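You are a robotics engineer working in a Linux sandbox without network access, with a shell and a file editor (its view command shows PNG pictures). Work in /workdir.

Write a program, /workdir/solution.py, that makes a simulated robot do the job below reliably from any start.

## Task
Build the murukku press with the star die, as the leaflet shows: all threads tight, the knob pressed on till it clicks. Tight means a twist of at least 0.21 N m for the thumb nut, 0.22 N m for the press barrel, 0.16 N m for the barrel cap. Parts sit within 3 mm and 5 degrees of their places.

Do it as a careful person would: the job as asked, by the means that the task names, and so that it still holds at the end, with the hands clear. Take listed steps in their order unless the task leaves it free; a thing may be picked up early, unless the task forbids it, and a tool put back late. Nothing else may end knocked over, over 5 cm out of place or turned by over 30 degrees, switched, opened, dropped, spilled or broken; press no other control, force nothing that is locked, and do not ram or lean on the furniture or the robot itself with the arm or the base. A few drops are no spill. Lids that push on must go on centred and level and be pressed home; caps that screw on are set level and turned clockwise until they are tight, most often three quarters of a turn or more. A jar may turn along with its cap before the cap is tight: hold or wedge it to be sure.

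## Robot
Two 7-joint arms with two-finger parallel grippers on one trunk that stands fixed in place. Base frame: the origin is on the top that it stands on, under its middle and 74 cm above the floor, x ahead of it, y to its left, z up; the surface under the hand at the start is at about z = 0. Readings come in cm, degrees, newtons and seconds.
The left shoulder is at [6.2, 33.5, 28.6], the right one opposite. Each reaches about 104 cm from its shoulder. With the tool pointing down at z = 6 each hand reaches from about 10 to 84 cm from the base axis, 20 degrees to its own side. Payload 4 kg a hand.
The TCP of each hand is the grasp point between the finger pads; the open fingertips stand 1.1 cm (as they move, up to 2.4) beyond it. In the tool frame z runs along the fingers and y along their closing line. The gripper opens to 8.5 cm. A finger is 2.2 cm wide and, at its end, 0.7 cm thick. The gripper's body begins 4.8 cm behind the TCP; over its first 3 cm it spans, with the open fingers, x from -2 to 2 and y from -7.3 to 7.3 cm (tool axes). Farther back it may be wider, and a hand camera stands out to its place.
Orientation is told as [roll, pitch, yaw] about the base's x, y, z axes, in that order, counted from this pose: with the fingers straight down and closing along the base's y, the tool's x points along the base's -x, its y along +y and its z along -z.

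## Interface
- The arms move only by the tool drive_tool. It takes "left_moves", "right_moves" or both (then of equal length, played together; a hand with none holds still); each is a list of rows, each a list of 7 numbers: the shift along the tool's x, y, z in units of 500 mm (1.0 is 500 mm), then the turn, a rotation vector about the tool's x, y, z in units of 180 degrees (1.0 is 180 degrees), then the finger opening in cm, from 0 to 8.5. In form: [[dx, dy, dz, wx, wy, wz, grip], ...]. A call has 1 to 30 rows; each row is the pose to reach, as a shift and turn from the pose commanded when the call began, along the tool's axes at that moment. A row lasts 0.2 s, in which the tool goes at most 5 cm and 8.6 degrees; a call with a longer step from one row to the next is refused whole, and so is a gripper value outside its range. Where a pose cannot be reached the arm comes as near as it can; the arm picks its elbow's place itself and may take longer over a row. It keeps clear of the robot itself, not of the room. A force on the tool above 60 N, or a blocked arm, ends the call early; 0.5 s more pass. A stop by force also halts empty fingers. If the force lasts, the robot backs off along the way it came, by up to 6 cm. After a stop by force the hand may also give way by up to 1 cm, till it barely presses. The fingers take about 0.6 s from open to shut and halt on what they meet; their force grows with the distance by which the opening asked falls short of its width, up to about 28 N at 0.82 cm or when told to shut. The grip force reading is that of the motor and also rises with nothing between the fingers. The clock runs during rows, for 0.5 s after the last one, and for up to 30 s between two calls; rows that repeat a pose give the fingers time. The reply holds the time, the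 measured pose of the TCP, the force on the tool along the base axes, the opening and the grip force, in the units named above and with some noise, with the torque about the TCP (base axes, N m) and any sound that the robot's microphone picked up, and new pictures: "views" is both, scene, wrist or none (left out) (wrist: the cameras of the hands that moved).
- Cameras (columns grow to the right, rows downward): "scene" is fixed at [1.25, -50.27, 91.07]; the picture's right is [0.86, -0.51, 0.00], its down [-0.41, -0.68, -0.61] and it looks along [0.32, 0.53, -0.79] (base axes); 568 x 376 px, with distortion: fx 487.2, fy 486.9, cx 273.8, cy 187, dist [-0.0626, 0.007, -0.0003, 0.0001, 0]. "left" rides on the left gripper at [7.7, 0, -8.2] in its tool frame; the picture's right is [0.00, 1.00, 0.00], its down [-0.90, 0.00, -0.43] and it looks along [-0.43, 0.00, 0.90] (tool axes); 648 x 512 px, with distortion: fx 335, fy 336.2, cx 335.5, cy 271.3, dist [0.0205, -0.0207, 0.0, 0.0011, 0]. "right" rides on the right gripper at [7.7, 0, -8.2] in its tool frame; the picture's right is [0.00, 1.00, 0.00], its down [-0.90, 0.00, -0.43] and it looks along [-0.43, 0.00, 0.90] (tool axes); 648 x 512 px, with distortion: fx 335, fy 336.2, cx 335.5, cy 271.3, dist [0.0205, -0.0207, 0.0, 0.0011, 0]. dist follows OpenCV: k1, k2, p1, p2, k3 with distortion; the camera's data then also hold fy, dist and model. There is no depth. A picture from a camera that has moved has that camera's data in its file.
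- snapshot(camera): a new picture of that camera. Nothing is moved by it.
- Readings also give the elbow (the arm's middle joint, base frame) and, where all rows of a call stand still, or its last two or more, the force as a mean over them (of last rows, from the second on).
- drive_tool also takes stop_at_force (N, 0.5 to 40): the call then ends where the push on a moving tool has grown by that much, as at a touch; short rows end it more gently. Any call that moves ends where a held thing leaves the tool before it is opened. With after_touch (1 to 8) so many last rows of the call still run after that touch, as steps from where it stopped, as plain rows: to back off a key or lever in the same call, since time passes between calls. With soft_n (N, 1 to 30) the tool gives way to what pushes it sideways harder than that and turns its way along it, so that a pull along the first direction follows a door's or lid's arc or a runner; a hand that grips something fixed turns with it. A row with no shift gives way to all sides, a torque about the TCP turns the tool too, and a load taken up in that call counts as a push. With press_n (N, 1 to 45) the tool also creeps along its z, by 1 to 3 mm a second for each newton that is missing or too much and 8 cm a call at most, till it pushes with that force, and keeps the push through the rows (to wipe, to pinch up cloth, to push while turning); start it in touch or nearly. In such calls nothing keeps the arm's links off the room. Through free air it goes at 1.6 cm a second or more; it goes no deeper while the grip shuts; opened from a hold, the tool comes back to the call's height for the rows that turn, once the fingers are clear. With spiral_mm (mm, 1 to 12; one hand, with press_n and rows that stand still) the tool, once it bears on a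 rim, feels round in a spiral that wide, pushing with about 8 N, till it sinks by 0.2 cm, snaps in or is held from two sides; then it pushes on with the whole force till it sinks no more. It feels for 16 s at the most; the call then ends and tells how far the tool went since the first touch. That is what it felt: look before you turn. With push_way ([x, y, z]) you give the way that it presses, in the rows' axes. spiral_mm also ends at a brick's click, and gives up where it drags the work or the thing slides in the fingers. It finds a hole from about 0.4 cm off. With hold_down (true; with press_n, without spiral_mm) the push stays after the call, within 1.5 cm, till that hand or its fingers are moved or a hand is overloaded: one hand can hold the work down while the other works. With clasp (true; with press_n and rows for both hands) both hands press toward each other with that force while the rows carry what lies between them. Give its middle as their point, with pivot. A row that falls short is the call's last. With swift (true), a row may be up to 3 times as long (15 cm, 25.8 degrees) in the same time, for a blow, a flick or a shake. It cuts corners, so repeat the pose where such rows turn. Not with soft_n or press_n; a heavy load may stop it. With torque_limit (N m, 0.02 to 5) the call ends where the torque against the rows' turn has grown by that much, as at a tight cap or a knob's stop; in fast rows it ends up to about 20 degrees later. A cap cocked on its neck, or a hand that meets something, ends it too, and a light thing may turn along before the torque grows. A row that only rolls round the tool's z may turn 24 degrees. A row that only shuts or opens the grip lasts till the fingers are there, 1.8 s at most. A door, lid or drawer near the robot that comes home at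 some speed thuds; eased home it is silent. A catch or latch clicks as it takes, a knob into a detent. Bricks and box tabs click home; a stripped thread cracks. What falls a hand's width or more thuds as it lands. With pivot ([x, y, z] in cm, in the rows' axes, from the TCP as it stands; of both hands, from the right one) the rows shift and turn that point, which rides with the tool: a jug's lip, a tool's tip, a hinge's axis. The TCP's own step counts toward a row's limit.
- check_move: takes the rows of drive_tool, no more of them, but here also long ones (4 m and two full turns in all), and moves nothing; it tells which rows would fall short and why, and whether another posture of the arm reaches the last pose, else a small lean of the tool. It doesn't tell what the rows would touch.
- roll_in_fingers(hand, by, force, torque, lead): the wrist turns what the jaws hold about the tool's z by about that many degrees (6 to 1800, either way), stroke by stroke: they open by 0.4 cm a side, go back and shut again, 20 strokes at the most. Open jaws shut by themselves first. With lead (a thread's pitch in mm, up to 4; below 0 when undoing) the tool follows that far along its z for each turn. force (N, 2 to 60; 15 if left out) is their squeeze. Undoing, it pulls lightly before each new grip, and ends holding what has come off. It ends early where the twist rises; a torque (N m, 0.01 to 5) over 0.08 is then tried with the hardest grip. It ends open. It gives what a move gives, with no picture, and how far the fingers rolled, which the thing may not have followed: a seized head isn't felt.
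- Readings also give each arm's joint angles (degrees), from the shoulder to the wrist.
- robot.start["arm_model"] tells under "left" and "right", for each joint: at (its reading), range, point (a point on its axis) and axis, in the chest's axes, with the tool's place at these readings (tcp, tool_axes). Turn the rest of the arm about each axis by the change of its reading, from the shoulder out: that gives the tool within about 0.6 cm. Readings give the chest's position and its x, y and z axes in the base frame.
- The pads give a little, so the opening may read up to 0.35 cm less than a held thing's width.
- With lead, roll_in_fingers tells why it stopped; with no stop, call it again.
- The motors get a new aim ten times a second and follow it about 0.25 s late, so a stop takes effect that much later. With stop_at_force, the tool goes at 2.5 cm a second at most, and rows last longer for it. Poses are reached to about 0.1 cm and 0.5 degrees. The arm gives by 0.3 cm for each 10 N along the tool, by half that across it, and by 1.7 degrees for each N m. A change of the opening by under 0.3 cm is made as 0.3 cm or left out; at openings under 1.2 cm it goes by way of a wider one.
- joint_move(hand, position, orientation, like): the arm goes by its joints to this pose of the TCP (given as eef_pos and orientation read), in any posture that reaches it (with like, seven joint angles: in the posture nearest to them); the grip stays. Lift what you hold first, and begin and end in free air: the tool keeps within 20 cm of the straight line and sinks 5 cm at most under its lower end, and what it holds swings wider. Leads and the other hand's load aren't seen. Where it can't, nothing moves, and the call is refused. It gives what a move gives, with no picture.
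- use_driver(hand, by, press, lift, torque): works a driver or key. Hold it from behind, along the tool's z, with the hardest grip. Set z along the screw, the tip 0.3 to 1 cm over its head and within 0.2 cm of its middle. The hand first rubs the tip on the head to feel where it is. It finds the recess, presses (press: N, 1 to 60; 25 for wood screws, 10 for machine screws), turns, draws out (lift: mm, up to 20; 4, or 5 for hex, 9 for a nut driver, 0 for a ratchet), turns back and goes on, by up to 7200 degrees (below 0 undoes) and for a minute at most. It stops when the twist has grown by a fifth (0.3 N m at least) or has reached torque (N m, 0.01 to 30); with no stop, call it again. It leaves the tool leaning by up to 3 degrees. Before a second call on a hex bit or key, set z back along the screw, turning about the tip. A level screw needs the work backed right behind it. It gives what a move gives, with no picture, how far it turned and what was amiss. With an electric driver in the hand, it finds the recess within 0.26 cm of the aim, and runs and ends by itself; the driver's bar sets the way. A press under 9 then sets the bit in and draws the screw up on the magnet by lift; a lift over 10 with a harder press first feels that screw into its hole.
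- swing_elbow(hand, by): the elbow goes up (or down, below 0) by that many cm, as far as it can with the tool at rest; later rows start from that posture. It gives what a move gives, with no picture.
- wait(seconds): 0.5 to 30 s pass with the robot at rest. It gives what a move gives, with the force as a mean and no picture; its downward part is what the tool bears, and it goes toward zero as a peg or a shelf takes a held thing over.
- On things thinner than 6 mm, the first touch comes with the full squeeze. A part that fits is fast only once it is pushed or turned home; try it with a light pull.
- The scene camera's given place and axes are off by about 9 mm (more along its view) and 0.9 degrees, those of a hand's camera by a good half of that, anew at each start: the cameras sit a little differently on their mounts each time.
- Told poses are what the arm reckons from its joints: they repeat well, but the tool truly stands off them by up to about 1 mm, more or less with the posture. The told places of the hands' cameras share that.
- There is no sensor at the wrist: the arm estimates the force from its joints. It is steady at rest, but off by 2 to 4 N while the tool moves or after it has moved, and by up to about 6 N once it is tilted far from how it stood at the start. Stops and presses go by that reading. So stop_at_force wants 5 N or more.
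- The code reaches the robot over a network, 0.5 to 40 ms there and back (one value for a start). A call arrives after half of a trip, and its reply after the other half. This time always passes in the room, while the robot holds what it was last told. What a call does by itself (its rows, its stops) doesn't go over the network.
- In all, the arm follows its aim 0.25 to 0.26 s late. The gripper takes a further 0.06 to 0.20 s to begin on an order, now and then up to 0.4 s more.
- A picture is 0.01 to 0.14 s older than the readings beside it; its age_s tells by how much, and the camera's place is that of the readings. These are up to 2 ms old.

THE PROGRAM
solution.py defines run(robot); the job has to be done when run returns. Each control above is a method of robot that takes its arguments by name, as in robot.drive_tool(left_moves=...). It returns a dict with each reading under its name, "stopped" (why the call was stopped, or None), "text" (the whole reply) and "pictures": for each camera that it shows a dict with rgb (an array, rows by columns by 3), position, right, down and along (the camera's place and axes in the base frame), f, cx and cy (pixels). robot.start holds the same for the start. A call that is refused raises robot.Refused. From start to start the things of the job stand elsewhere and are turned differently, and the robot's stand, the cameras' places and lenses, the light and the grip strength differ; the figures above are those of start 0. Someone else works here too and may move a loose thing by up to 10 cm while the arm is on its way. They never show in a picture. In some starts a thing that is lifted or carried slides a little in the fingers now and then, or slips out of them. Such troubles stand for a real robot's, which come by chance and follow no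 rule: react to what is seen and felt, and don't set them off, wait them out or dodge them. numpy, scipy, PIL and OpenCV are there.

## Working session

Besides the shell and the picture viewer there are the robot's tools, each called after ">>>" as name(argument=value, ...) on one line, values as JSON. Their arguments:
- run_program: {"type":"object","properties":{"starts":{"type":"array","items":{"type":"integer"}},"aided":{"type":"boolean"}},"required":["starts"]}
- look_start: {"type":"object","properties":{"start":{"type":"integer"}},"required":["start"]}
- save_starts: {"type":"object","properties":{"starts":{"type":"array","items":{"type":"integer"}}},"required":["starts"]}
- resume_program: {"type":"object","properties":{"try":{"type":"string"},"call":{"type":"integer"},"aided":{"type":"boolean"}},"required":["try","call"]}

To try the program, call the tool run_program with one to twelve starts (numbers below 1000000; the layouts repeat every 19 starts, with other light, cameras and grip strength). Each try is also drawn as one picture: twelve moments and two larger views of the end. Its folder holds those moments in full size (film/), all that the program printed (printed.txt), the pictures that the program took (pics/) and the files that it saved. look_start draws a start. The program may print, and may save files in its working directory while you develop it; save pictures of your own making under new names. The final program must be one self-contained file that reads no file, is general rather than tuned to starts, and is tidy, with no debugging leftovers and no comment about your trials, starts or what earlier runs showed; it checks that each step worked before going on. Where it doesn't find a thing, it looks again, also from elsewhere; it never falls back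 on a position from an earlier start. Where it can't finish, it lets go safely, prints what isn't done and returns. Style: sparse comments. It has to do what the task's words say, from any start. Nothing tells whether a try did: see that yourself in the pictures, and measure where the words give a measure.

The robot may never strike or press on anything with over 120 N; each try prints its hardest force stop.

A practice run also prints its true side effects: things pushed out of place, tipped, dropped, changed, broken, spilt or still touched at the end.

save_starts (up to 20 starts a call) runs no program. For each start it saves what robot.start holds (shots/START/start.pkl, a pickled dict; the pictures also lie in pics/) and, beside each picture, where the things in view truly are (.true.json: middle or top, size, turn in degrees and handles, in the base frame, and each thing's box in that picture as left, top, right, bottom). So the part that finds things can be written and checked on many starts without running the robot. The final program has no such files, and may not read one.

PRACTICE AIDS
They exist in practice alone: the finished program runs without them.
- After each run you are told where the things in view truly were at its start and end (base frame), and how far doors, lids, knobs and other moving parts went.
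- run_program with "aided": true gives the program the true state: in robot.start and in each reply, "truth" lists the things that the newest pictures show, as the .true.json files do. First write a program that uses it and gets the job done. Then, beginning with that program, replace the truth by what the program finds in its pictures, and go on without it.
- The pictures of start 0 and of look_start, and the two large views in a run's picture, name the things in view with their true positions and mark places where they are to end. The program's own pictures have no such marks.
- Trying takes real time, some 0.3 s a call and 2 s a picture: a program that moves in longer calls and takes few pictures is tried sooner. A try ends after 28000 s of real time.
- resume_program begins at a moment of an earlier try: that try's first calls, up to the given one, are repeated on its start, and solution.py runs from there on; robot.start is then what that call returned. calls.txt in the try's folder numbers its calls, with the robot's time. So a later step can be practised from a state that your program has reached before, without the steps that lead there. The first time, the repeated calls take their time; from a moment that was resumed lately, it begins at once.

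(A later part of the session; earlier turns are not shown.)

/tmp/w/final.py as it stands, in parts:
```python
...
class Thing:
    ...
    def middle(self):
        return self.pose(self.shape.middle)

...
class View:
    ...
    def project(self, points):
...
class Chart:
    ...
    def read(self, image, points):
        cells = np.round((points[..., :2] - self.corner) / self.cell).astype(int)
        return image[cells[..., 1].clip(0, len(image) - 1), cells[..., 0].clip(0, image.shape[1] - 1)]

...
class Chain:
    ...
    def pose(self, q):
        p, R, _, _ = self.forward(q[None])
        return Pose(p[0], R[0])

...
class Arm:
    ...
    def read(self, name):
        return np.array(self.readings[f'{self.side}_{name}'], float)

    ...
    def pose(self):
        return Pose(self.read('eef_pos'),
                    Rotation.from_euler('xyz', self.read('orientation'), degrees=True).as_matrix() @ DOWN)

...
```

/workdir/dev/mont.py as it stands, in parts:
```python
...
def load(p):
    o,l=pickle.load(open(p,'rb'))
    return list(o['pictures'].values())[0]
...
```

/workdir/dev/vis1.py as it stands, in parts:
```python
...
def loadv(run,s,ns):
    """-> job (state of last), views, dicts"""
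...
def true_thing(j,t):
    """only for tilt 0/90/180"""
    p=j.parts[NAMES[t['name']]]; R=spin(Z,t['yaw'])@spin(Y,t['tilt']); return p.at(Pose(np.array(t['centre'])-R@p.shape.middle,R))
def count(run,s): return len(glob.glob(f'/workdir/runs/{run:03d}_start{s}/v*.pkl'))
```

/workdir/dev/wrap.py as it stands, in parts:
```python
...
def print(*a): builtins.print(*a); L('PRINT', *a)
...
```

```bash
cd /workdir; sed -n 1,330p src/f_job.py
```

```text
# ---------------------------------------------------------------- the job

STANDOFF, HOVER, LIKELY = 8.0, 2.5, 0.55
LOOSE, IN_HAND, ON_SEAT = (2, 2, 1, 15, 15, 10), (0.3, 0.03, 0.3, 0.5, 5, 2), (0.08, 0.08, 0.2, 1.5, 1.5, 0.5)


class Scout:
    """Gets the arms about and finds out where things are."""

    def __init__(self, robot):
        self.robot, self.readings = robot, dict(robot.start)
        self.arms = [Arm(robot, side, self.readings) for side in HANDS]
        self.room = Room(self.arms)
        self.stand, self.rest = Thing(STAND, None, 'wood'), Thing(DIE_REST)
        self.leaflet = Thing(LEAFLET, None, 'pale')
        self.steps = leaflet_steps(self.stand)
        self.parts = [step.part for step in self.steps]
        self.yoke, self.die = self.parts[0], self.parts[3]
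        self.press = [self.stand]
        self.room.things += [self.stand, self.rest, self.leaflet, *self.parts]
        self.chart, self.elbow_room = Chart((38, 0), (58, 82), 0.5), None
        self.setbacks = 0

    def travel(self, arm, q, goal=None):
        other = self.room.other(arm)
        if other.parking is not None and not other.parked and not other.load and q is not arm.parking:
            self.park(other)
        route = self.room.route(arm, q)
        if route is None:
            raise Trouble('there is no free way')
        for stop in route:
            arm.glide(stop, goal if stop is q else None)

    def visit(self, arm, goal):
        for q in arm.chain.solve(goal):
            if self.room.arm_clearance(arm, q[None], beside=self.room.other(arm).parking)[0] > 2:
                with contextlib.suppress(Trouble):
                    self.travel(arm, q, goal)
                    return True
        return False

    def park(self, arm):
        self.travel(arm, arm.parking)
        arm.parked = True

    def choose_parking(self, arm):
        for degrees in (60, 40, 20, 0, -20):
            out = degrees * arm.outward
            for q in arm.chain.solve(upright(arm.column.pose(spin(Z, out) @ [31, 0, 48]), out))[:1]:
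                if self.room.clearance(arm.balls(q[None], 8.5))[0] > 3.5:
                    return q
        return arm.joints

    def price(self, arm, option, *rest, extra=0.0):
        """Adds the cost of changing hands, and after setbacks some chance, so that other ways get tried."""
        return option and (option[0] + extra + 10 * arm.parked + self.room.chance.uniform(0, 4 * self.setbacks),
                           arm, option[1], *rest)

    def look(self, arm):
        arm.call('wait', seconds=0.5)
        return self.view(self.robot.snapshot(camera=arm.side)['pictures'][arm.side], arm)

    def view(self, picture, arm):
        other = self.room.other(arm)
        columns = [[*each.column.pose.p[:2], z, 5] for each in self.arms for z in range(2, 33, 4)]
        view = View(picture, arm, np.vstack([other.balls(other.joints[None])[0],
                                             arm.chain.links(arm.joints[None])[0], columns]))
        self.screen([view])
        return view

    def screen(self, views):
        for view in views:
            view.mask(MAST + [self.leaflet] * bool(self.leaflet.pose))

    def sweep(self, x, height):
        """Pictures of the whole table from high up."""
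        views, self.room.floor = [], 26
        for arm in sorted(self.arms, key=lambda arm: arm.outward * arm.pose.p[1]):
            if arm.aim.p[2] < 34 and arm.parking is None:
                arm.drive(arm.aim + Z * (34 - arm.aim.p[2]))
            for y, camera in ((26, -90), (24, 0), (16, 90)):
                if self.visit(arm, upright([x, y * arm.outward, height], camera * arm.outward)):
                    views.append(self.look(arm))
            if len(views) < 4 and arm.parking is None:
                self.visit(arm, upright([38, 30 * arm.outward, 48], 0))
        return views

    def survey(self):
        views = []
        for x, height in ((38, 45), (46, 40), (30, 42)):
            views += self.sweep(x, height)
            if self.find_stand(views) and self.find_leaflet(views):
                break
        else:
            raise Trouble('the stand or the leaflet is not to be seen')
        self.room.floor = 13
        for arm in self.arms:
            arm.parking = self.choose_parking(arm)
        for arm in sorted(self.arms, key=lambda arm: arm is not views[-1].arm):
            out = bearing(self.stand.pose.p - arm.chain.shoulder)
            for camera in sorted((-90, 0, 90), key=lambda degrees: -degrees * arm.joints[6]):
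                if self.visit(arm, upright(self.stand.pose.p + Z * 21, out - camera)):
                    views.append(self.look(arm))
        self.take_stock(views)
        self.room.floor = 0

    def take_stock(self, views):
        self.stand.pose = fit(views, self.stand, 1.5, arms=self.arms)
        self.screen(views)
        self.find_parts(views)
        self.map_table(views)

    def find_stand(self, views):
        found = best((-score, pose) for score, pose in self.chart.search(views, self.stand, Pose()))
        if found:
            self.stand.pose = found[1]
            self.stand.pose = fit(views, self.stand, 3.3, arms=self.arms)
            self.screen(views)
        return found and likeness(views, self.stand) > 0.65

    def find_leaflet(self, views):
        """Also sets a wall where the table ends behind the leaflet."""
        found = best((-score, pose) for score, pose in self.chart.leaflet(views)
                     if score > 0.45 and angle((pose.p - self.stand.pose.p)[:2], pose.R[:2, 0]) < 60)
        if not found:
            return False
        foot = Pose(found[1].p * [1, 1, 0], spin(Z, bearing(found[1].R[:, 0])))
        self.leaflet.pose = fit(views, self.leaflet.at(found[1]))
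        self.screen(views)
        table = foot.local(self.chart.points[self.bare_table(views)])[:, 0]
        back = foot @ Pose(X * LEAFLET_DEPTH, spin(Y, -100))
        wall = foot @ Pose(X * max(LEAFLET_DEPTH, np.percentile(table, 99.8)))
        self.room.things += [Thing(LEAFLET, back + back.R[:, 0] * -3.4), Thing(WALL, wall)]
        return True

    def bare_table(self, views):
        values, weights = self.chart.layers(views, 'table', 0.2)
        return ((values > 0.5) & (weights > 0)).any(0)

    def map_table(self, views):
        known = np.min([thing.distance(self.chart.points + Z * 0.5)
                        for thing in (self.stand, self.rest, *self.parts) if thing.pose], 0) < 2
        usable = self.bare_table(views) | known
        unknown = ~usable & (self.chart.layers(views, 'table', 0.2)[1] > 0).any(0)
        self.room.things.append(Clutter(self.chart, self.chart.gaps(self.chart.gaps(~unknown) > 5) <= 5))
        self.elbow_room = self.chart.gaps(self.chart.gaps(usable) > 1)

    def others(self, part):
        return [thing for thing in (self.stand, self.rest, *self.parts) if thing.pose and thing is not part]

    def vacant(self, part, pose):
        """Whether the part could be there without sinking into the table or into another thing."""
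        core = pose(part.shape.cloud - part.shape.normals * 0.14)
        return core[:, 2].min() > -0.15 and all(other.shape.holds(other.pose.local(core)).mean() < 0.1
                                                for other in self.others(part))

    def find_parts(self, views):
        chart, found = Chart(self.stand.pose.p, (48, 48)), []
        for part in {part.shape: part for part in self.parts}.values():
            found += [(*option, part.shape) for option in chart.search(views, part, part.rests[0], 4, self.press)]
        for score, pose, shape in sorted(found, key=lambda option: -option[0]):
            part = next((part for part in self.parts if part.shape is shape and not part.pose), None)
            if part and score > LIKELY and self.vacant(part, pose):
                part.pose = pose
        self.find_rest(views, chart)

    def find_rest(self, views, chart):
        found = best((-score, pose) for score, pose in chart.search(views, self.rest, Pose(), 3, self.press)
                     if score > 0.5 and self.stand.distance(pose.p[None])[0] > 2)
        if found:
            flipped = self.die.pose and found[1].local(self.die.pose.p)[0] > 0
            self.rest.pose = found[1] @ Pose(R=spin(Z, 180 * bool(flipped)))

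    def likeliest(self, part, found):
        """Of these (likeness, pose), the best pose that the part can have."""
        found = best((-score, pose) for score, pose in found if score > LIKELY and self.vacant(part, pose))
        return found and found[1]

    def still_there(self, view, part, within):
        """Sets the part's pose right by the picture and tells whether it is about where it was."""
        before, others = part.pose, self.others(part)
        pose = fit([view], part, 0.45, others=others)
        score = likeness([view], part.at(pose), others)
        rivals = Chart(part.middle, (14, 14), 0.2).search([view], part, before + part.middle * [-1, -1, 0], 3, others)
        pose = self.likeliest(part, [rival for rival in rivals if rival[0] > score + 0.05]) or score > 0.4 and pose
        part.lose(part.middle)
        if not pose:
            return False
        part.pose = part.nearest(pose, before)
        return apart(part.pose.p, before.p) < within and np.linalg.norm(turn_vector(part.pose.R @ before.R.T)) < 8

    def peer(self, target, distance, views):
        """Takes a picture of that place from another side than those of the views."""
        for leans in ([0 * X], spin(Z, np.arange(0, 360, 60))[:, :, 0] * 22):
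            options = []
            for lean, camera, arm in itertools.product(leans, range(0, 360, 45), self.arms):
                tool = Pose(target, turn(lean)) @ upright(Z * distance, camera)
                if all(apart(tool(CAMERA_MOUNT), view.camera.p) > 10 for view in views):
                    options.append(self.price(arm, self.room.approach(arm, tool, [Z * 2], [8.5])))
            if best(options):
                _, arm, q = best(options)
                self.travel(arm, q)
                return [self.look(arm)]
        return []

    def seek(self, views, step, near, span):
        """Searches the pictures for the part as it may have fallen: on the table, on the press or on its seat."""
        part, others = step.part, self.others(step.part)
        chart, over_press = Chart(near, (span, span)), Chart(self.stand.pose.p, (13, 13))
        resting = [option for rest in part.rests for option in chart.search(views, part, rest, 3, others)]
        perched = [option for rest in part.rests for level in (1.4, POST_TOP + 1.5)
                   for option in over_press.search(views, part, rest + Z * level, 2, others)]
        guesses = [pose for score, pose in resting + perched if score > 0.2]
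        seats = [step.seat(height) for height in {step.home, step.stop, step.entry}]
        for poses, span, slack, doubt in ((guesses + seats, 0.7, LOOSE, 0.04), (seats, 0.3, ON_SEAT, 0)):
            poses = [fit(views, part.at(pose), span, slack, others) for pose in poses]
            resting += [(likeness(views, part.at(pose), others) - doubt, pose) for pose in poses]
        part.pose = self.likeliest(part, resting)
        return bool(part.pose)

    def hunt(self, step):
        """Looks for a part that is not where it was, first near by and then over the whole table."""
        near = self.stand.pose.p if step.part.near is None else step.part.near
        self.room.floor, views = 13, []
        try:
            for _ in range(3):
                views += self.peer(near * [1, 1, 0], 27 + 2 * self.setbacks, views)
            if not (views and self.seek(views, step, near, 25)):
                views += self.sweep(38, 45)
                if not self.seek(views, step, self.stand.pose.p, 55):
                    raise Trouble('it is not to be seen')
        finally:
            self.room.floor = 0


class Planner(Scout):
    """Chooses hands, grasps and places. Options are tuples that begin with a cost in seconds."""
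    able = ()

    def grasps(self, part, pose, lean):
        """Grasps from above that leave room for the hand, each with the fingers' gaps before and after."""
        tilt = 90 * round(pose.tilt / 90)
        for slant, azimuth in itertools.product({tilt - lean, tilt + lean}, part.azimuths):
            tool = pose @ part.grasp(azimuth, slant)
            if abs(tool.R[2, 1]) < 0.55 and tool.axis[2] < -0.6:
                for share, spare in itertools.product((1, 0.6, 0.2), (2, 1)):
                    grasp, gaps = part.grasp(azimuth, slant, share), (min(8.5, part.width + spare), part.width)
                    if self.room.hand_clearance(pose @ grasp, gaps, [part]) > 0.3 * spare:
                        yield grasp, gaps
                        break

    def picks(self, part, pose, arms, lean):
        """Ways to take the part, as (cost, arm, posture, pose of the part, grasp, gaps)."""
        poses = [pose] + [part.flipped(pose)] * part.two_way
        for pose in (pose for pose in poses if pose.tilt < 135 or not part.two_way):
            for (grasp, gaps), arm in itertools.product(self.grasps(part, pose, lean), arms):
                tool = pose @ grasp
                option = self.room.approach(arm, tool, [-tool.axis * STANDOFF, Z * 4], gaps, [part])
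                if option:
                    yield self.price(arm, option, pose, grasp, gaps, extra=30 * abs(tool.R[2, 1]))

    def at_seat(self, arm, step, grasp):
        """The best posture over the seat, with the part held that way."""
        turns = range(0, 360, 30) if step.part.shape.round else (0, 180)
        rise = Z * (step.entry + HOVER - step.stop)
        return best(self.room.approach(arm, step.seat(step.stop) @ Pose(R=spin(Z, degrees)) @ grasp,
                                       [rise, rise + Z * 3], [step.part.width + 2], [step.part, *self.press],
                                       rolling=step.lead > 0) for degrees in turns)

    def free_spots(self, part, arms):
        """Clear places on the table within easy reach of one of the arms, the best first."""
        points = self.chart.points[::6, ::6].reshape(-1, 3)
        radius = apart(part.shape.cloud, 0 * X).max()
        balls = np.stack([np.c_[points + Z * z, np.full(len(points), radius + 4)] for z in (1, 8)], 1)
        room = np.minimum(self.room.clearance(balls, [part]) + 4, self.chart.read(self.elbow_room, points) - radius)
        handy = np.any([np.abs(apart(points, arm.chain.shoulder) - 47) < 15 for arm in arms], 0) & (room > 2)
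        for thing in (MAST[0], *(arm.column for arm in self.arms)):
            handy &= apart(points, thing.pose.p) > 20
        cost = (apart(points, part.middle if part.pose else part.near) + 0.5 * apart(points, self.stand.pose.p)
                + 6 * np.maximum(0, 6 - room))
        spots = []
        for point in points[handy][np.argsort(cost[handy])]:
            if all(apart(point, spot) > 7 for spot in spots):
                spots.append(point)
        return spots

    def at_spot(self, arm, part, grasp, stance, takers, start=None):
        """Where to set the part down so that one of the takers can get at it, as (cost, posture, pose)."""
        spots = self.free_spots(part, takers)
        for group in (spots[:3], spots[3:9]):
            options = []
            for (rank, spot), degrees in itertools.product(enumerate(group), range(0, 360, 40)):
                pose = Pose(spot, spin(Z, degrees)) @ stance
                tool = pose @ grasp + Z * 0.3
                option = self.room.approach(arm, tool, [Z * 3, -tool.axis * STANDOFF],
                                            [part.width + 1.5, part.width], [part], start)
                if option:
                    options.append((option[0] + rank, option[1], pose))
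            for option in sorted(options, key=lambda option: option[0])[:30]:
                if any(self.picks(part, option[2], takers, 0)):
                    return option
        return None

    def meeting(self, giver, part, hold):
        """Where the other hand can take the part by its top, as (cost, giver's posture, taker's posture, grasp)."""
        taker, gaps = self.room.other(giver), (part.width + 1.2, part.width)
        hand = np.vstack([hand_balls(gap) for gap in gaps])

        def closeness(grasp):
            tool = hold @ grasp
            return -gap_between(carried(hand, tool.p[None], tool.R[None]), hand)[0]

        grasps = [grasp for grasp in sorted(map(part.grasp, part.azimuths), key=closeness)[:2] if closeness(grasp) < 0]
        lean = angle(hold.axis, -Z) / 2
        places = [np.array([x, y, z]) for x in (26, 35, 44, 53) for y in range(-24, 25, 12) for z in (9, 15, 23, 33)]
        costs = [apart(place, giver.pose.p) / 10 + place[2] + max(0, 20 - apart(place, self.stand.pose.p))
                 for place in places]
        options = []
        for cost, place in sorted(zip(costs, places), key=lambda option: option[0]):
            for heading, roll in itertools.product((-130, -90, -50), range(0, 360, 90)):
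                R = spin(Z, heading * giver.outward) @ spin(Y, -lean) @ DOWN @ spin(Z, roll)
                tool = Pose(place - R @ hold(part.shape.middle), R)
                if (tool @ hold).axis[2] < -0.2:
                    continue
                given = self.room.approach(giver, tool, [0 * Z, -tool.axis * STANDOFF], gaps, [part])
                for grasp in grasps if given else ():
                    theirs = tool @ hold @ grasp
                    back = giver.chain.follow(given[1], -tool.axis * STANDOFF)[-1]
```

```bash
cd /workdir; sed -n 330,640p src/f_job.py; cat dev/wrap.py dev/vis1.py dev/sub.py dev/build.sh dev/nonuts.py
```

```text
                    back = giver.chain.follow(given[1], -tool.axis * STANDOFF)[-1]
                    taken = self.room.approach(taker, theirs, [-theirs.axis * STANDOFF], gaps, [part], beside=back)
                    if taken:
                        options.append((cost + given[0] + taken[0], given[1], taken[1], grasp))
            if len(options) > 8:
                break
        return best(options)

    def plan(self, step):
        """How to take the part, as (cost, arm, posture, pose of the part, grasp, gaps)."""
        part, found = step.part, None
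        seats = {arm: self.at_seat(arm, step, part.grasp()) for arm in self.arms}
        self.able = [arm for arm in self.arms if seats[arm]]
        for lean in (0, 20, 40):
            relays, options = 0, [found]
            for cost, arm, *way in sorted(self.picks(part, part.pose, self.arms, lean), key=lambda option: option[0]):
                q, pose, grasp, _ = way
                if pose.tilt > 45:
                    then = seats[self.room.other(arm)] or (40,)
                elif lean == 0 and seats[arm]:
                    then = seats[arm]
                else:
                    relays += 1
                    then = relays <= 3 and self.at_spot(arm, part, grasp, part.resting(pose.R), self.able, q)
                    cost += 30
                options.append(then and (cost + then[0] + lean / 4, arm, *way))
            found = best(options)
            if found and found[0] < 45:
                break
        if not found:
            raise Trouble('no hand can get at it')
        return found


class Job(Planner):
    """Handles the parts."""

    def fetch(self, step):
        """Returns the arm that now holds the part by its top."""
        part = step.part
        for _ in range(6):
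            if not part.pose:
                self.hunt(step)
            _, arm, q, part.pose, grasp, gaps = self.plan(step)
            self.travel(arm, q)
            if self.still_there(self.look(arm), part, 0.8) and self.pick(arm, part, grasp, gaps[0]):
                if angle(arm.hold.axis, -Z) > 45:
                    arm = self.hand_over(arm)
                if arm in self.able and angle(arm.hold.axis, -Z) < 12:
                    return arm
                self.put_down(arm, self.able)
        raise Trouble('it could not be taken')

    def pick(self, arm, part, grasp, opening):
        tool = part.pose @ grasp
        arm.drive(tool + tool.axis * (2 - STANDOFF), opening)
        if arm.drive(tool, step=0.5, stop_at_force=10)['stopped']:
            part.lose(part.middle)
        if not part.pose or not self.still_there(self.look(arm), part, 0.35):
            self.withdraw(arm, opening, STANDOFF)
            return False
        self.close_on(arm, part, part.pose)
        arm.stance = part.resting(part.pose.R)
        part.lose(part.middle)
        arm.drive(arm.aim + Z * 3.5, step=1.5)
        self.check_grip(arm)
        return True

    def close_on(self, arm, part, pose):
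        arm.drive(grip=0)
        if abs(arm.gap - part.width) > 0.3:
            part.lose(pose.p)
            raise Trouble('the fingers missed it')
        hold = arm.pose.inverse() @ pose
        arm.load, arm.hold, arm.pinch = part, hold + Y * -hold(Z * part.pinch)[1], arm.gap

    def check_grip(self, arm):
        arm.load.near = arm.pose.p
        if abs(arm.gap - arm.pinch) > 0.28:
            raise Trouble('it slipped from the fingers')

    def check_hold(self, arm, view):
        """Sees how the part now sits in the fingers; returns how sure that is."""
        part, options, pad = arm.load, [], Pose(Z * 1.5)
        self.check_grip(arm)
        for x, z, lean in ((0, 0, 0), (0, 0.4, 0), (0.3, 0, 0), (-0.3, 0, 0), (0, 0.1, 8), (0, 0.1, -8)):
            guess = view.tool @ pad @ Pose([x, 0, z], spin(Y, lean)) @ pad.inverse() @ arm.hold
            pose = fit([view], part.at(guess), 0.35, IN_HAND, axes=view.tool.R)
            options.append((0.04 * bool(options) - likeness([view], part.at(pose)), pose))
        doubt, pose = best(options)
        arm.hold = view.tool.inverse() @ pose
        return -doubt

    def withdraw(self, arm, opening, distance):
        """Lets go and backs off along the fingers."""
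        if abs(opening - arm.grip) > 0.2:
            arm.drive(grip=opening)
        arm.load = None
        arm.drive(arm.aim + arm.aim.axis * -distance, step=1.5)
        arm.drive(grip=8.5)

    def hand_over(self, giver):
        """The other hand takes the part by its top; returns that arm."""
        part, taker = giver.load, self.room.other(giver)
        found = self.meeting(giver, part, giver.hold)
        if not found:
            raise Trouble('there is no room for both hands')
        _, given, taken, grasp = found
        self.travel(giver, given)
        self.travel(taker, taken)
        self.check_hold(giver, self.look(giver))
        pose = giver.pose @ giver.hold
        tool = pose @ grasp
        taker.drive(tool + tool.axis * (1 - STANDOFF), part.width + 1.2)
        if taker.drive(tool, step=0.5, stop_at_force=10)['stopped']:
            raise Trouble('the hands are in each other\'s way')
        self.check_grip(giver)
        self.close_on(taker, part, pose)
        taker.stance = Pose()
        self.withdraw(giver, part.width + 1.2, STANDOFF)
        self.check_grip(taker)
        return taker

    def put_down(self, arm, takers):
        part = arm.load
        found = self.at_spot(arm, part, arm.hold.inverse(), arm.stance, takers)
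        if not found:
            raise Trouble('there is no place to put it down')
        _, q, pose = found
        self.travel(arm, q)
        self.check_hold(arm, self.look(arm))
        tool = part.nearest(pose, arm.aim @ arm.hold) @ arm.hold.inverse()
        arm.drive(tool + Z * 1.0, step=1.5)
        arm.drive(tool + Z * -0.25, step=0.12, stop_at_force=7)
        self.check_grip(arm)
        arm.drive(arm.pose + Z * 0.03)
        self.withdraw(arm, part.width + 1.5, STANDOFF)
        part.pose = pose

    def locate_base(self, view, step, held=()):
        """The pose of the step's base as this hand sees it."""
        others = [*held, *(thing for thing in self.press if thing is not step.base)]
        return fit([view], step.base, 0.25, (0.1, 0.1, 0.01, 0.01, 0.01, 0.2), others)

    def lower(self, arm, step):
        """Brings the held part onto its seat; returns the pose of the base."""
        part = step.part
        found = self.at_seat(arm, step, arm.hold.inverse())
        if not found:
            raise Trouble('the seat is out of reach')
        self.travel(arm, found[1])

        def down():
            self.check_grip(arm)
            return (arm.pose @ arm.hold).p[2] < step.stop + 0.3

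        for _ in range(3):
            view = self.look(arm)
            if self.check_hold(arm, view) < 0.45:
                raise Trouble('it does not sit right in the fingers')
            base = self.locate_base(view, step, [part.at(view.tool @ arm.hold)])
            tool = part.nearest(step.seat(0, base), arm.aim @ arm.hold) @ arm.hold.inverse()
            arm.drive(tool + Z * (step.entry + 0.7), step=1)
            arm.drive(tool + Z * (step.stop - 0.35), step=0.12, stop_at_force=7)
            if not down():
                arm.drive(dwell=3, press_n=10, spiral_mm=3)
            if down():
                return base
            arm.drive(arm.aim + Z * (step.entry + HOVER - (arm.aim @ arm.hold).p[2]), step=1)
        raise Trouble('it does not go on')

    def reach_seat(self, step):
        """Brings an open hand over a part that is on its seat; returns the arm and the pose of the base."""
        found = best(self.price(arm, self.at_seat(arm, step, step.part.grasp())) for arm in self.arms)
        if not found:
            raise Trouble('the seat is out of reach')
        _, arm, q = found
        self.travel(arm, q)
        return arm, self.locate_base(self.look(arm), step, [step.part])

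    def roll(self, arm, step, base, **how):
        """Centres the open fingers on the part and turns it; returns why that ended."""
        arm.drive(grip=max(arm.grip, step.part.width + 0.9))
        arm.load = None
        tool = upright(step.seat(step.home + 0.3 + step.part.grasp().p[2], base).p, bearing(arm.aim.R[:, 0]))
        if arm.drive(tool, step=0.5, stop_at_force=14)['stopped']:
            raise Trouble('the fingers cannot get round it')
        why = arm.call('roll_in_fingers', hand=arm.side, **how)['stopped'] or ''
        arm.aim, arm.grip = arm.pose, arm.gap
        if 'hold nothing' in why:
            raise Trouble('it fell off')
        return why

    def tighten(self, arm, step, base):
        """Screws the part down until the twist is reached twice running; one that jammed is backed off first."""
        if step.fastened:
            step.fastened = False
            self.roll(arm, step, base, by=-720, force=40, torque=2 * step.torque, lead=-step.lead)
        stops = 0
        for _ in range(int((step.stop - step.home) * 5 / step.lead) + 5):
            why = self.roll(arm, step, base, by=720, torque=step.torque, lead=step.lead)
            stops = stops + 1 if 'torque asked' in why or 'too hard' in why else 0
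            if stops > 1:
                step.fastened = True
                return
        raise Trouble('it does not come tight')

    def push(self, arm, step, base, forces):
        """Pushes on top of the part with shut fingers, harder each time, until it clicks."""
        part = step.part
        arm.drive(grip=max(arm.grip, part.width + 1.2))
        arm.load = None
        top = step.stop + 2 * part.shape.middle[2] + fingertips(0)
        over = upright(step.seat(top + 1, base).p, bearing(arm.aim.R[:, 0]))
        arm.drive(over, step=1.5)
        arm.drive(grip=0)
        arm.drive(over + Z * (step.home - step.stop - 1.2), step=0.15, stop_at_force=6)
        for force in forces:
            arm.drive(dwell=8, press_n=force)
            if arm.clicked or arm.pose.p[2] < top + step.home - step.stop - 1:
                break
        arm.drive(over, step=0.5)
        step.fastened = step.clicks and (arm.clicked or step.fastened)

    def confirm(self, arm, step, base):
        """Lets go, and sees whether the part sits where it belongs."""
        part = step.part
        top = max(thing.pose(thing.shape.cloud)[:, 2].max() for thing in (*self.press, part.at(step.seat(step.stop))))
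        self.withdraw(arm, max(arm.grip, part.width + 1.2), top + 5.5 - arm.aim.p[2])
        view = self.look(arm)
        seen = part.at(fit([view], part.at(step.seat(step.home, base)), 0.25, ON_SEAT, self.press))
        pose = step.base.pose @ base.inverse() @ seen.pose
        if likeness([view], seen, self.press) < 0.45 or not step.done(pose):
            raise Trouble('it is not home')
        part.pose = pose

    def mount(self, step):
        part = step.part
        if not part.pose:
            self.hunt(step)
        if step.done(part.pose):
            return
        askew = (step.fastens or part is self.die) and step.meets(part.pose, step.stop)
        if askew:
            arm, base = self.reach_seat(step)
        else:
            step.fastened = False
            arm = self.fetch(step)
            base = self.lower(arm, step)
        part.lose(arm.pose.p)
        if step.lead:
            self.tighten(arm, step, base)
        elif step.clicks or askew:
            self.push(arm, step, base, (14, 24, 34, 45) if step.clicks else (8,))
        self.confirm(arm, step, base)

    def free_hands(self):
        """Backs the empty hands off, then puts down what is still held."""
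        for arm in sorted(self.arms, key=lambda arm: bool(arm.load)):
            part = arm.load
            if part:
                part.lose(arm.pose.p)
                if arm.gap > 0.5:
                    with contextlib.suppress(Trouble):
                        self.put_down(arm, self.arms)
            if arm.grip < 8.4:
                part = arm.load
                if part:
                    part.lose(arm.pose.p)
                self.withdraw(arm, max(arm.gap + 1, part.width + 1 if part else 0), STANDOFF)

    def build(self):
        self.survey()
        for step in self.steps:
            part = step.part
            for arm in self.arms:
                arm.clicked = False
            for self.setbacks in range(6):
                try:
                    self.mount(step)
                    break
                except Trouble as trouble:
                    print(f'{part.name}: {trouble}')
                    self.free_hands()
            else:
                raise Trouble(f'the {part.name} could not be fitted')
            level = Pose([*part.pose.p[:2], step.home], spin(Z, bearing(part.pose.R[:, 0])))
            part.pose = level if part is self.yoke else step.seat(step.home)
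            self.press.append(part)


def run(robot):
    job = Job(robot)
    try:
        job.build()
        print('The press is built.')
    except Trouble as trouble:
        missing = ', '.join(part.name for part in job.parts if part not in job.press)
        print(f'Stopped: {trouble}. Not fitted: {missing}.')
    with contextlib.suppress(Trouble):
        for arm in job.arms:
            if arm.parking is not None and not arm.parked:
                job.park(arm)


# dev logging
import pickle, time, sys, builtins
np.set_printoptions(precision=2, suppress=True, linewidth=400, legacy='1.25')
_T0 = time.time(); _log = open('log.txt', 'w'); _n = [0]; _job = [None]
def L(*a): builtins.print(*a, file=_log, flush=True)
def print(*a): builtins.print(*a); L('PRINT', *a)
def _ps(P): return f'{P.p} {turn_vector(P.R).round()}' if P else 'None'
_call = Arm.call
def call(self, control, **k):
    h = self.side
    try: o = _call(self, control, **k)
    except Refusal as e: L('  REFUSED', h, control, e, np.round(k.get('like', 0))); raise
    if control != 'wait':
        opt = {a: b for a, b in k.items() if a not in ('left_moves', 'right_moves', 'hand', 'like', 'orientation', 'position')}
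        L(f"  t{o['t']} r{time.time()-_T0:.0f} {h[0]} {control[:5]} {opt or ''}", self.read('eef_pos'), self.read('orientation'), 'F', self.read('force'), 'g', self.gap, self.joints.round().astype(int), o['stopped'] or '',
          {a: b for a, b in o.items() if not a.startswith(('left', 'right', 'chest', 'stopped')) and a not in ('t', 'text', 'pictures', 'truth') and b} or '')
    return o
Arm.call = call
class _Spy:
    def __init__(s, r): s.r = r; s.truth = None
    def __getattr__(s, k): return getattr(s.r, k)
    def snapshot(s, **k):
        o = s.r.snapshot(**k); s.truth = o.get('truth'); return o
_look = Job.look
def look(self, arm):
    v = _look(self, arm); _n[0] += 1; who = sys._getframe(1).f_code.co_name; step = getattr(self, 'step', None)
    pic = dict(v.picture); pic['rgb'] = cv2.imencode('.png', pic['rgb'])[1]
    pickle.dump(dict(pic=pic, side=arm.side, rd={k: x for k, x in self.readings.items() if k not in ('pictures', 'text', 'truth')}, truth=self.robot.truth, eye=arm.eye, who=who,
                     step=self.parts.index(step.part) if step else -1, hold=arm.load and (arm.hold.p, arm.hold.R), press=[self.parts.index(p) for p in self.press[1:]], eyes=[a.eye for a in self.arms],
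                     things=[t.pose and (t.pose.p, t.pose.R) for t in (self.stand, self.leaflet, self.rest, *self.parts)]), open(f'v{_n[0]:03d}.pkl', 'wb'))
    L(f'look {_n[0]} {who}', [(t['centre'], t['tilt']) for t in self.robot.truth or [] if step and step.part.name[-3:] in t['name'][-4:] and 'noodle' not in t['name']])
    return v
Job.look = look
def _trace(name, after):
    f = getattr(Job, name)
    def g(self, *a):
        r = f(self, *a); L(name, *after(self, r, *a)); return r
    setattr(Job, name, g)
_trace('survey', lambda s, r: (_ps(s.stand.pose), [(p.name, p.pose and p.middle[:2].tolist()) for p in s.parts if not p.pose], _ps(s.rest.pose), _ps(s.leaflet.pose)))
_trace('still_there', lambda s, r, v, p, *a: (r, p.pose and p.middle, p.pose and round(p.pose.tilt), p.pose and round(likeness([v], p, s.others(p)), 2)))
_trace('seek', lambda s, r, v, st, *a: (r, st.part.pose and st.part.middle, st.part.pose and round(st.part.pose.tilt), st.part.pose and round(likeness(v, st.part, s.others(st.part)), 2)))
_trace('lower', lambda s, r, arm, st: ('base moved', r.p - st.base.pose.p, 'bottom', (arm.pose @ arm.hold).p, 'seat', st.seat(st.stop, r).p))
_like = likeness
def likeness(views, thing, others=()):
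    r = _like(views, thing, others)
    if sys._getframe(1).f_code.co_name == 'confirm': L('confirm', thing.name, thing.pose.p, round(thing.pose.tilt, 1), round(r, 2))
    return r
_ch = Job.check_hold
def check_hold(self, arm, view):
    a = arm.hold; r = _ch(self, arm, view); b = arm.hold; m = Z * arm.load.pinch
    L('hold', arm.load.name, b(m) - a(m), turn_vector(b.R @ a.R.T).round(1), round(r, 2)); return r
Job.check_hold = check_hold
_mount = Job.mount
def mount(self, step):
    self.step = step; L('=====', step.part.name); _job[0] = self
    if time.time() - _T0 > LIMIT: raise SystemExit('dev time limit')
    _mount(self, step)
Job.mount = mount
LIMIT = 10000
_run = run
def run(robot):
    try: _run(_Spy(robot))
    except SystemExit as e: print(e)
import glob,pickle,time,sys
exec(''.join(open(f).read() for f in sorted(glob.glob('/workdir/src/[a-f]_*.py'))))
sys.path.insert(0,'/workdir/dev'); from mont import mont
np.set_printoptions(precision=2,suppress=True,linewidth=200)
class R_: pass
_st={}
def start_of(s):
    if s%19 not in _st: _st[s%19]=pickle.load(open(f'/workdir/shots/{s%19}/start.pkl','rb'))
    return _st[s%19]
def loadv(run,s,ns):
    """-> job (state of last), views, dicts"""
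    r=R_(); r.start=start_of(s); j=Job(r); vs=[]; ds=[]
    for n in ([ns] if isinstance(ns,int) else ns):
        d=pickle.load(open(f'/workdir/runs/{run:03d}_start{s}/v{n:03d}.pkl','rb')); ds.append(d)
        j.readings.update(d['rd']); arm=j.arms[HANDS.index(d['side'])]; arm.eye=d['eye']
        for t,p in zip((j.stand,j.leaflet,j.rest,*j.parts),d['things']): t.pose=p and Pose(*p)
        j.press=[j.stand]+[j.parts[k] for k in d.get('press',range(d['step']))]
        pic=dict(d['pic']); pic['rgb']=cv2.imdecode(pic['rgb'],1)
        if d['hold']: arm.load=j.parts[d['step']]; arm.hold=Pose(*d['hold']); arm.pinch=arm.gap
        vs.append(j.view(pic,arm))
    return j,vs,ds
def draw(v,things,scale=1,others=()):
    im=cv2.resize(v.picture['rgb'][...,::-1]*(0.6+0.4*(v.sight[...,None]>16)),None,fx=scale,fy=scale,interpolation=cv2.INTER_CUBIC).clip(0,255).astype(np.uint8)
    for t in things:
        f=t.pose and v.edges(t,others,2)
        if f:
            for q in (v.project(f[0])+.5)*scale-.5: cv2.circle(im,tuple(np.round(q).astype(int).tolist()),int(scale>1.5),(0,0,255),-1)
    return im
def crop(v,things,at,half=110,scale=2,others=()):
    im=draw(v,things,scale,others); c=(v.project(at[None])[0]*scale).astype(int); h=half*scale
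    im=cv2.copyMakeBorder(im,h,h,h,h,0); c=np.clip(c,0,[im.shape[1]-2*h,im.shape[0]-2*h]); return im[c[1]:c[1]+2*h,c[0]:c[0]+2*h]
NAMES={'press yoke':0,'thumb nut':1,'star die':3,'press barrel':4,'plunger':5,'barrel cap':6,'plunger knob':7}
def true_thing(j,t):
    """only for tilt 0/90/180"""
    p=j.parts[NAMES[t['name']]]; R=spin(Z,t['yaw'])@spin(Y,t['tilt']); return p.at(Pose(np.array(t['centre'])-R@p.shape.middle,R))
def count(run,s): return len(glob.glob(f'/workdir/runs/{run:03d}_start{s}/v*.pkl'))
def sub(f,a,b):
    f='/workdir/'+f; s=open(f).read(); assert s.count(a)==1,(f,a,s.count(a)); open(f,'w').write(s.replace(a,b))
def between(f,a,b,new):
    f='/workdir/'+f; s=open(f).read(); assert s.count(a)==1,(a,s.count(a)); i=s.index(a); k=s.index(b,i); open(f,'w').write(s[:i]+new+s[k:])
cd /workdir; cat src/[a-f]_*.py > /tmp/w/final.py
if [ "$1" = final ]; then cp /tmp/w/final.py solution.py; else cat /tmp/w/final.py dev/wrap.py $1 > solution.py; fi
LIMIT = 2700
_survey2 = Job.survey
def survey(self):
    _survey2(self); self.steps[1:3] = []
Job.survey = survey
```

```bash
cd /workdir; ls runs/015_start38 | head -50; ls runs/015_start38/pics | head; grep -n -E "^(look|=====|PRINT|hold|lower|confirm|still|seek)" runs/015_start38/log.txt | cut -c1-200 | sed -n 1,90p
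```

```text
calls.txt
film
film.png
log.txt
pics
printed.txt
solution.py
v001.pkl
v002.pkl
v003.pkl
v004.pkl
v005.pkl
v006.pkl
v007.pkl
v008.pkl
v009.pkl
v010.pkl
v011.pkl
v012.pkl
v013.pkl
v014.pkl
v015.pkl
v016.pkl
v017.pkl
v018.pkl
v019.pkl
v020.pkl
v021.pkl
v022.pkl
v023.pkl
v024.pkl
v025.pkl
v026.pkl
v027.pkl
v028.pkl
v029.pkl
v030.pkl
v031.pkl
v032.pkl
v033.pkl
v034.pkl
v035.pkl
v036.pkl
v037.pkl
v038.pkl
v039.pkl
v040.pkl
v041.pkl
v042.pkl
v043.pkl
000_left.json
000_left.png
000_right.json
000_right.png
000_scene.json
000_scene.png
004_left.json
004_left.png
008_left.json
008_left.png
2:look 1 sweep []
4:look 2 sweep []
6:look 3 sweep []
9:look 4 sweep []
11:look 5 sweep []
13:look 6 sweep []
17:look 7 survey []
19:look 8 survey []
21:look 9 survey []
28:look 10 survey []
30:look 11 survey []
32:look 12 survey []
34:===== yoke
37:look 13 fetch [([30.5, 21.7, 1.1], 0)]
38:still_there True [30.54 21.77  1.07] 0 0.82
41:look 14 pick [([30.5, 21.7, 1.1], 0)]
42:still_there True [30.52 21.73  1.08] 0 0.8
48:look 15 lower [([38.9, -10.0, 12.3], 0)]
49:hold yoke [-0.01 -0.01 -0.01] [ 0.3 -0.1  0.1] 0.77
52:lower base moved [ 0.05 -0.05  0.01] bottom [ 39.04 -10.     6.28] seat [ 39.04 -10.01   6.2 ]
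56:look 16 confirm [([39.0, -10.0, 7.3], 0)]
57:confirm yoke [39.03 -9.99  6.27] 0.2 0.86
58:===== thumb nut
60:look 17 fetch [([43.5, 16.9, 0.8], 0), ([50.5, -2.3, 0.8], 0)]
61:still_there True [43.58 16.87  0.8 ] 0 0.91
64:look 18 pick [([43.5, 16.9, 0.8], 0), ([50.5, -2.3, 0.8], 0)]
65:still_there True [43.57 16.81  0.81] 0 0.89
71:look 19 lower [([38.9, -16.9, 12.1], 0), ([50.5, -2.3, 0.8], 0)]
72:hold thumb nut [-0.01 -0.01 -0.02] [-0.  -0.3 -0. ] 0.9
75:lower base moved [ 0.03 -0.04  0.01] bottom [ 38.99 -17.03   8.11] seat [ 39.   -17.     8.05]
90:look 20 confirm [([39.0, -17.0, 8.1], 0), ([50.5, -2.3, 0.8], 0)]
91:confirm thumb nut [ 39.07 -16.98   7.42] 0.3 0.79
92:===== thumb nut
94:look 21 fetch [([39.0, -17.0, 8.1], 0), ([50.5, -2.3, 0.8], 0)]
95:still_there True [50.5  -2.25  0.79] 0 0.89
98:look 22 pick [([39.0, -17.0, 8.1], 0), ([50.5, -2.3, 0.8], 0)]
99:still_there True [50.47 -2.24  0.8 ] 0 0.87
102:PRINT thumb nut: it slipped from the fingers
107:===== thumb nut
109:look 23 peer [([39.0, -17.0, 8.1], 0), ([50.4, -2.2, 0.8], 0)]
111:look 24 peer [([39.0, -17.0, 8.1], 0), ([50.4, -2.2, 0.8], 0)]
113:look 25 peer [([39.0, -17.0, 8.1], 0), ([50.4, -2.2, 0.8], 0)]
114:seek True [50.36 -2.12  0.93] 7 0.89
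116:look 26 fetch [([39.0, -17.0, 8.1], 0), ([50.4, -2.2, 0.8], 0)]
117:still_there True [50.41 -2.11  0.93] 7 0.87
120:look 27 pick [([39.0, -17.0, 8.1], 0), ([50.4, -2.2, 0.8], 0)]
121:still_there True [50.37 -2.12  0.93] 7 0.61
126:look 28 lower [([39.0, -17.0, 8.1], 0), ([38.9, -3.0, 12.0], 7)]
127:hold thumb nut [-0.09 -0.05  0.08] [-0.8 -0.2 -0. ] 0.71
130:lower base moved [ 0.01 -0.06  0.02] bottom [38.96 -3.    7.89] seat [39.01 -3.02  8.05]
148:look 29 confirm [([39.0, -17.0, 8.1], 0), ([39.0, -3.0, 8.1], 0)]
149:confirm thumb nut [39.05 -3.    7.34] 0.6 0.76
150:===== star die
152:look 30 fetch [([53.9, 9.8, 2.9], 0)]
153:still_there True [53.97  9.81  2.85] 0 0.76
156:look 31 pick [([53.9, 9.8, 2.9], 0)]
157:still_there True [53.95  9.77  2.87] 0 0.78
162:look 32 lower [([38.9, -9.9, 11.1], 0)]
163:hold star die [ 0.04 -0.   -0.03] [-0.2 -0.3 -0. ] 0.84
166:lower base moved [ 0.1  -0.05  0.01] bottom [ 39.11 -10.01   8.31] seat [39.07 -9.98  8.3 ]
170:look 33 confirm [([39.1, -10.0, 7.4], 0)]
171:confirm star die [ 38.93 -10.05   7.37] 1.1 0.81
172:PRINT star die: it is not home
173:===== star die
175:look 34 peer [([39.1, -10.0, 7.4], 0)]
177:look 35 peer [([39.1, -10.0, 7.4], 0)]
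179:look 36 peer [([39.1, -10.0, 7.4], 0)]
180:seek True [39.09 -9.97  7.39] 0 0.84
181:===== barrel
183:look 37 fetch [([53.4, -14.7, 2.4], 90)]
184:still_there True [ 53.5  -14.73   2.44] 90 0.72
187:look 38 pick [([53.4, -14.7, 2.4], 90)]
188:still_there True [ 53.47 -14.9    2.44] 90 0.67
197:look 39 hand_over [([52.8, 12.1, 9.0], 90)]
198:hold barrel [ 0.2   0.01 -0.03] [-0.   0.2 -0.1] 0.74
213:look 40 lower [([39.0, -10.1, 14.5], 180)]
214:hold barrel [-0.12  0.02  0.03] [-0.  -0.2 -0. ] 0.77
217:lower base moved [ 0.02 -0.    0.  ] bottom [39.02 -9.94  8.23] seat [38.99 -9.94  8.2 ]
229:look 41 confirm [([39.0, -10.0, 11.3], 180)]
230:confirm barrel [39.03 -9.97  7.53] 0.5 0.79
231:===== plunger
234:look 42 fetch [([58.6, -43.1, 6.1], 0)]
235:still_there True [ 58.62 -43.07   6.1 ] 0 0.79
238:look 43 pick [([58.6, -43.1, 6.1], 0)]
239:still_there True [ 58.62 -43.06   6.09] 0 0.83
245:look 44 lower [([39.0, -9.9, 23.7], 0)]
246:hold plunger [ 0.04  0.03 -0.02] [-0.2 -0.2  0. ] 0.88
249:lower base moved [-0.04 -0.   -0.  ] bottom [39.02 -9.97  7.63] seat [38.93 -9.94  7.6 ]
253:look 45 confirm [([39.0, -10.0, 13.7], 0)]
254:confirm plunger [ 38.92 -10.02   7.72] 0.4 0.69
```

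View /workdir/start0/pics/000_scene.png

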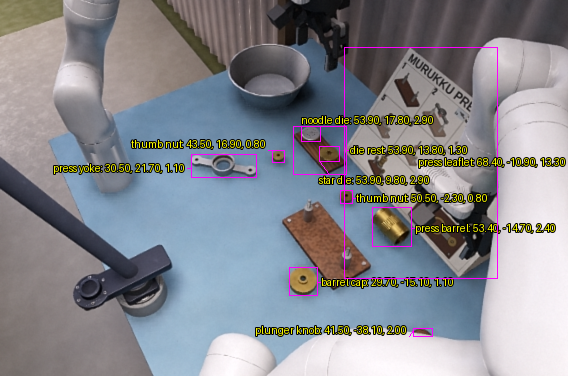

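```bash
cd /workdir; cat > dev/barrel_look.py <<'E'
exec(open('/workdir/dev/vis1.py').read())
import re
def looks(run,s,step,who):
    out=[]
    for n in range(1,count(run,s)+1):
        d=pickle.load(open(f'/workdir/runs/{run:03d}_start{s}/v{n:03d}.pkl','rb'))
        if d['step']==step and d['who'] in who: out.append(n)
    return out
def truth_of(d,name): return [t for t in d['truth'] or [] if t['name']==name]
E
cat > /tmp/w/b1.py <<'E'
exec(open('/workdir/dev/barrel_look.py').read())
ims=[]
for s in (38,39,41,45):
    ns=looks(15,s,4,('fetch','pick'))[:2]
    for n in ns:
        j,vs,ds=loadv(15,s,n); t=truth_of(ds[0],'press barrel')[0]; print(s,n,t)
        T=true_thing(j,t); v=vs[0]
        sc=3 if ds[0]['who']=='fetch' else 2
        im=cv2.resize(v.picture['rgb'][...,::-1],None,fx=sc,fy=sc,interpolation=cv2.INTER_CUBIC)
        top=v.project(T.pose(np.array([[0,0,8.5]])))[0]*sc
        cv2.circle(im,tuple(top.astype(int).tolist()),6,(0,0,255),-1)
        c=(v.project(T.middle[None])[0]*sc).astype(int); h=300
        im=cv2.copyMakeBorder(im,h,h,h,h,0); ims.append(im[c[1]:c[1]+2*h,c[0]:c[0]+2*h])
cv2.imwrite('/workdir/my/a.jpg',np.vstack([np.hstack(ims[0:8:2]),np.hstack(ims[1:8:2])]),[1,92])
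E
export OMP_NUM_THREADS=1 OPENBLAS_NUM_THREADS=1; python3 /tmp/w/b1.py
```

```text
38 37 {'name': 'press barrel', 'centre': [53.4, -14.7, 2.4], 'size': [4.8, 4.8, 7.5], 'yaw': -88.0, 'tilt': 90, 'foot_top_z': [0.0, 4.8]}
38 38 {'name': 'press barrel', 'centre': [53.4, -14.7, 2.4], 'size': [4.8, 4.8, 7.5], 'yaw': -88.0, 'tilt': 90, 'foot_top_z': [0.0, 4.8]}
39 32 {'name': 'press barrel', 'centre': [39.0, 14.7, 2.4], 'size': [4.8, 4.8, 7.5], 'yaw': 140.0, 'tilt': 90, 'foot_top_z': [0.0, 4.8]}
39 33 {'name': 'press barrel', 'centre': [39.0, 14.7, 2.4], 'size': [4.8, 4.8, 7.5], 'yaw': 140.0, 'tilt': 90, 'foot_top_z': [0.0, 4.8]}
41 29 {'name': 'press barrel', 'centre': [41.0, -27.6, 2.4], 'size': [4.8, 4.8, 7.5], 'yaw': 28.0, 'tilt': 90, 'foot_top_z': [0.0, 4.8]}
41 30 {'name': 'press barrel', 'centre': [41.0, -27.6, 2.4], 'size': [4.8, 4.8, 7.5], 'yaw': 28.0, 'tilt': 90, 'foot_top_z': [0.0, 4.8]}
45 29 {'name': 'press barrel', 'centre': [31.0, -15.1, 2.4], 'size': [4.8, 4.8, 7.5], 'yaw': -102.0, 'tilt': 90, 'foot_top_z': [0.0, 4.8]}
45 30 {'name': 'press barrel', 'centre': [31.0, -15.1, 2.4], 'size': [4.8, 4.8, 7.5], 'yaw': -102.0, 'tilt': 90, 'foot_top_z': [0.0, 4.8]}
```

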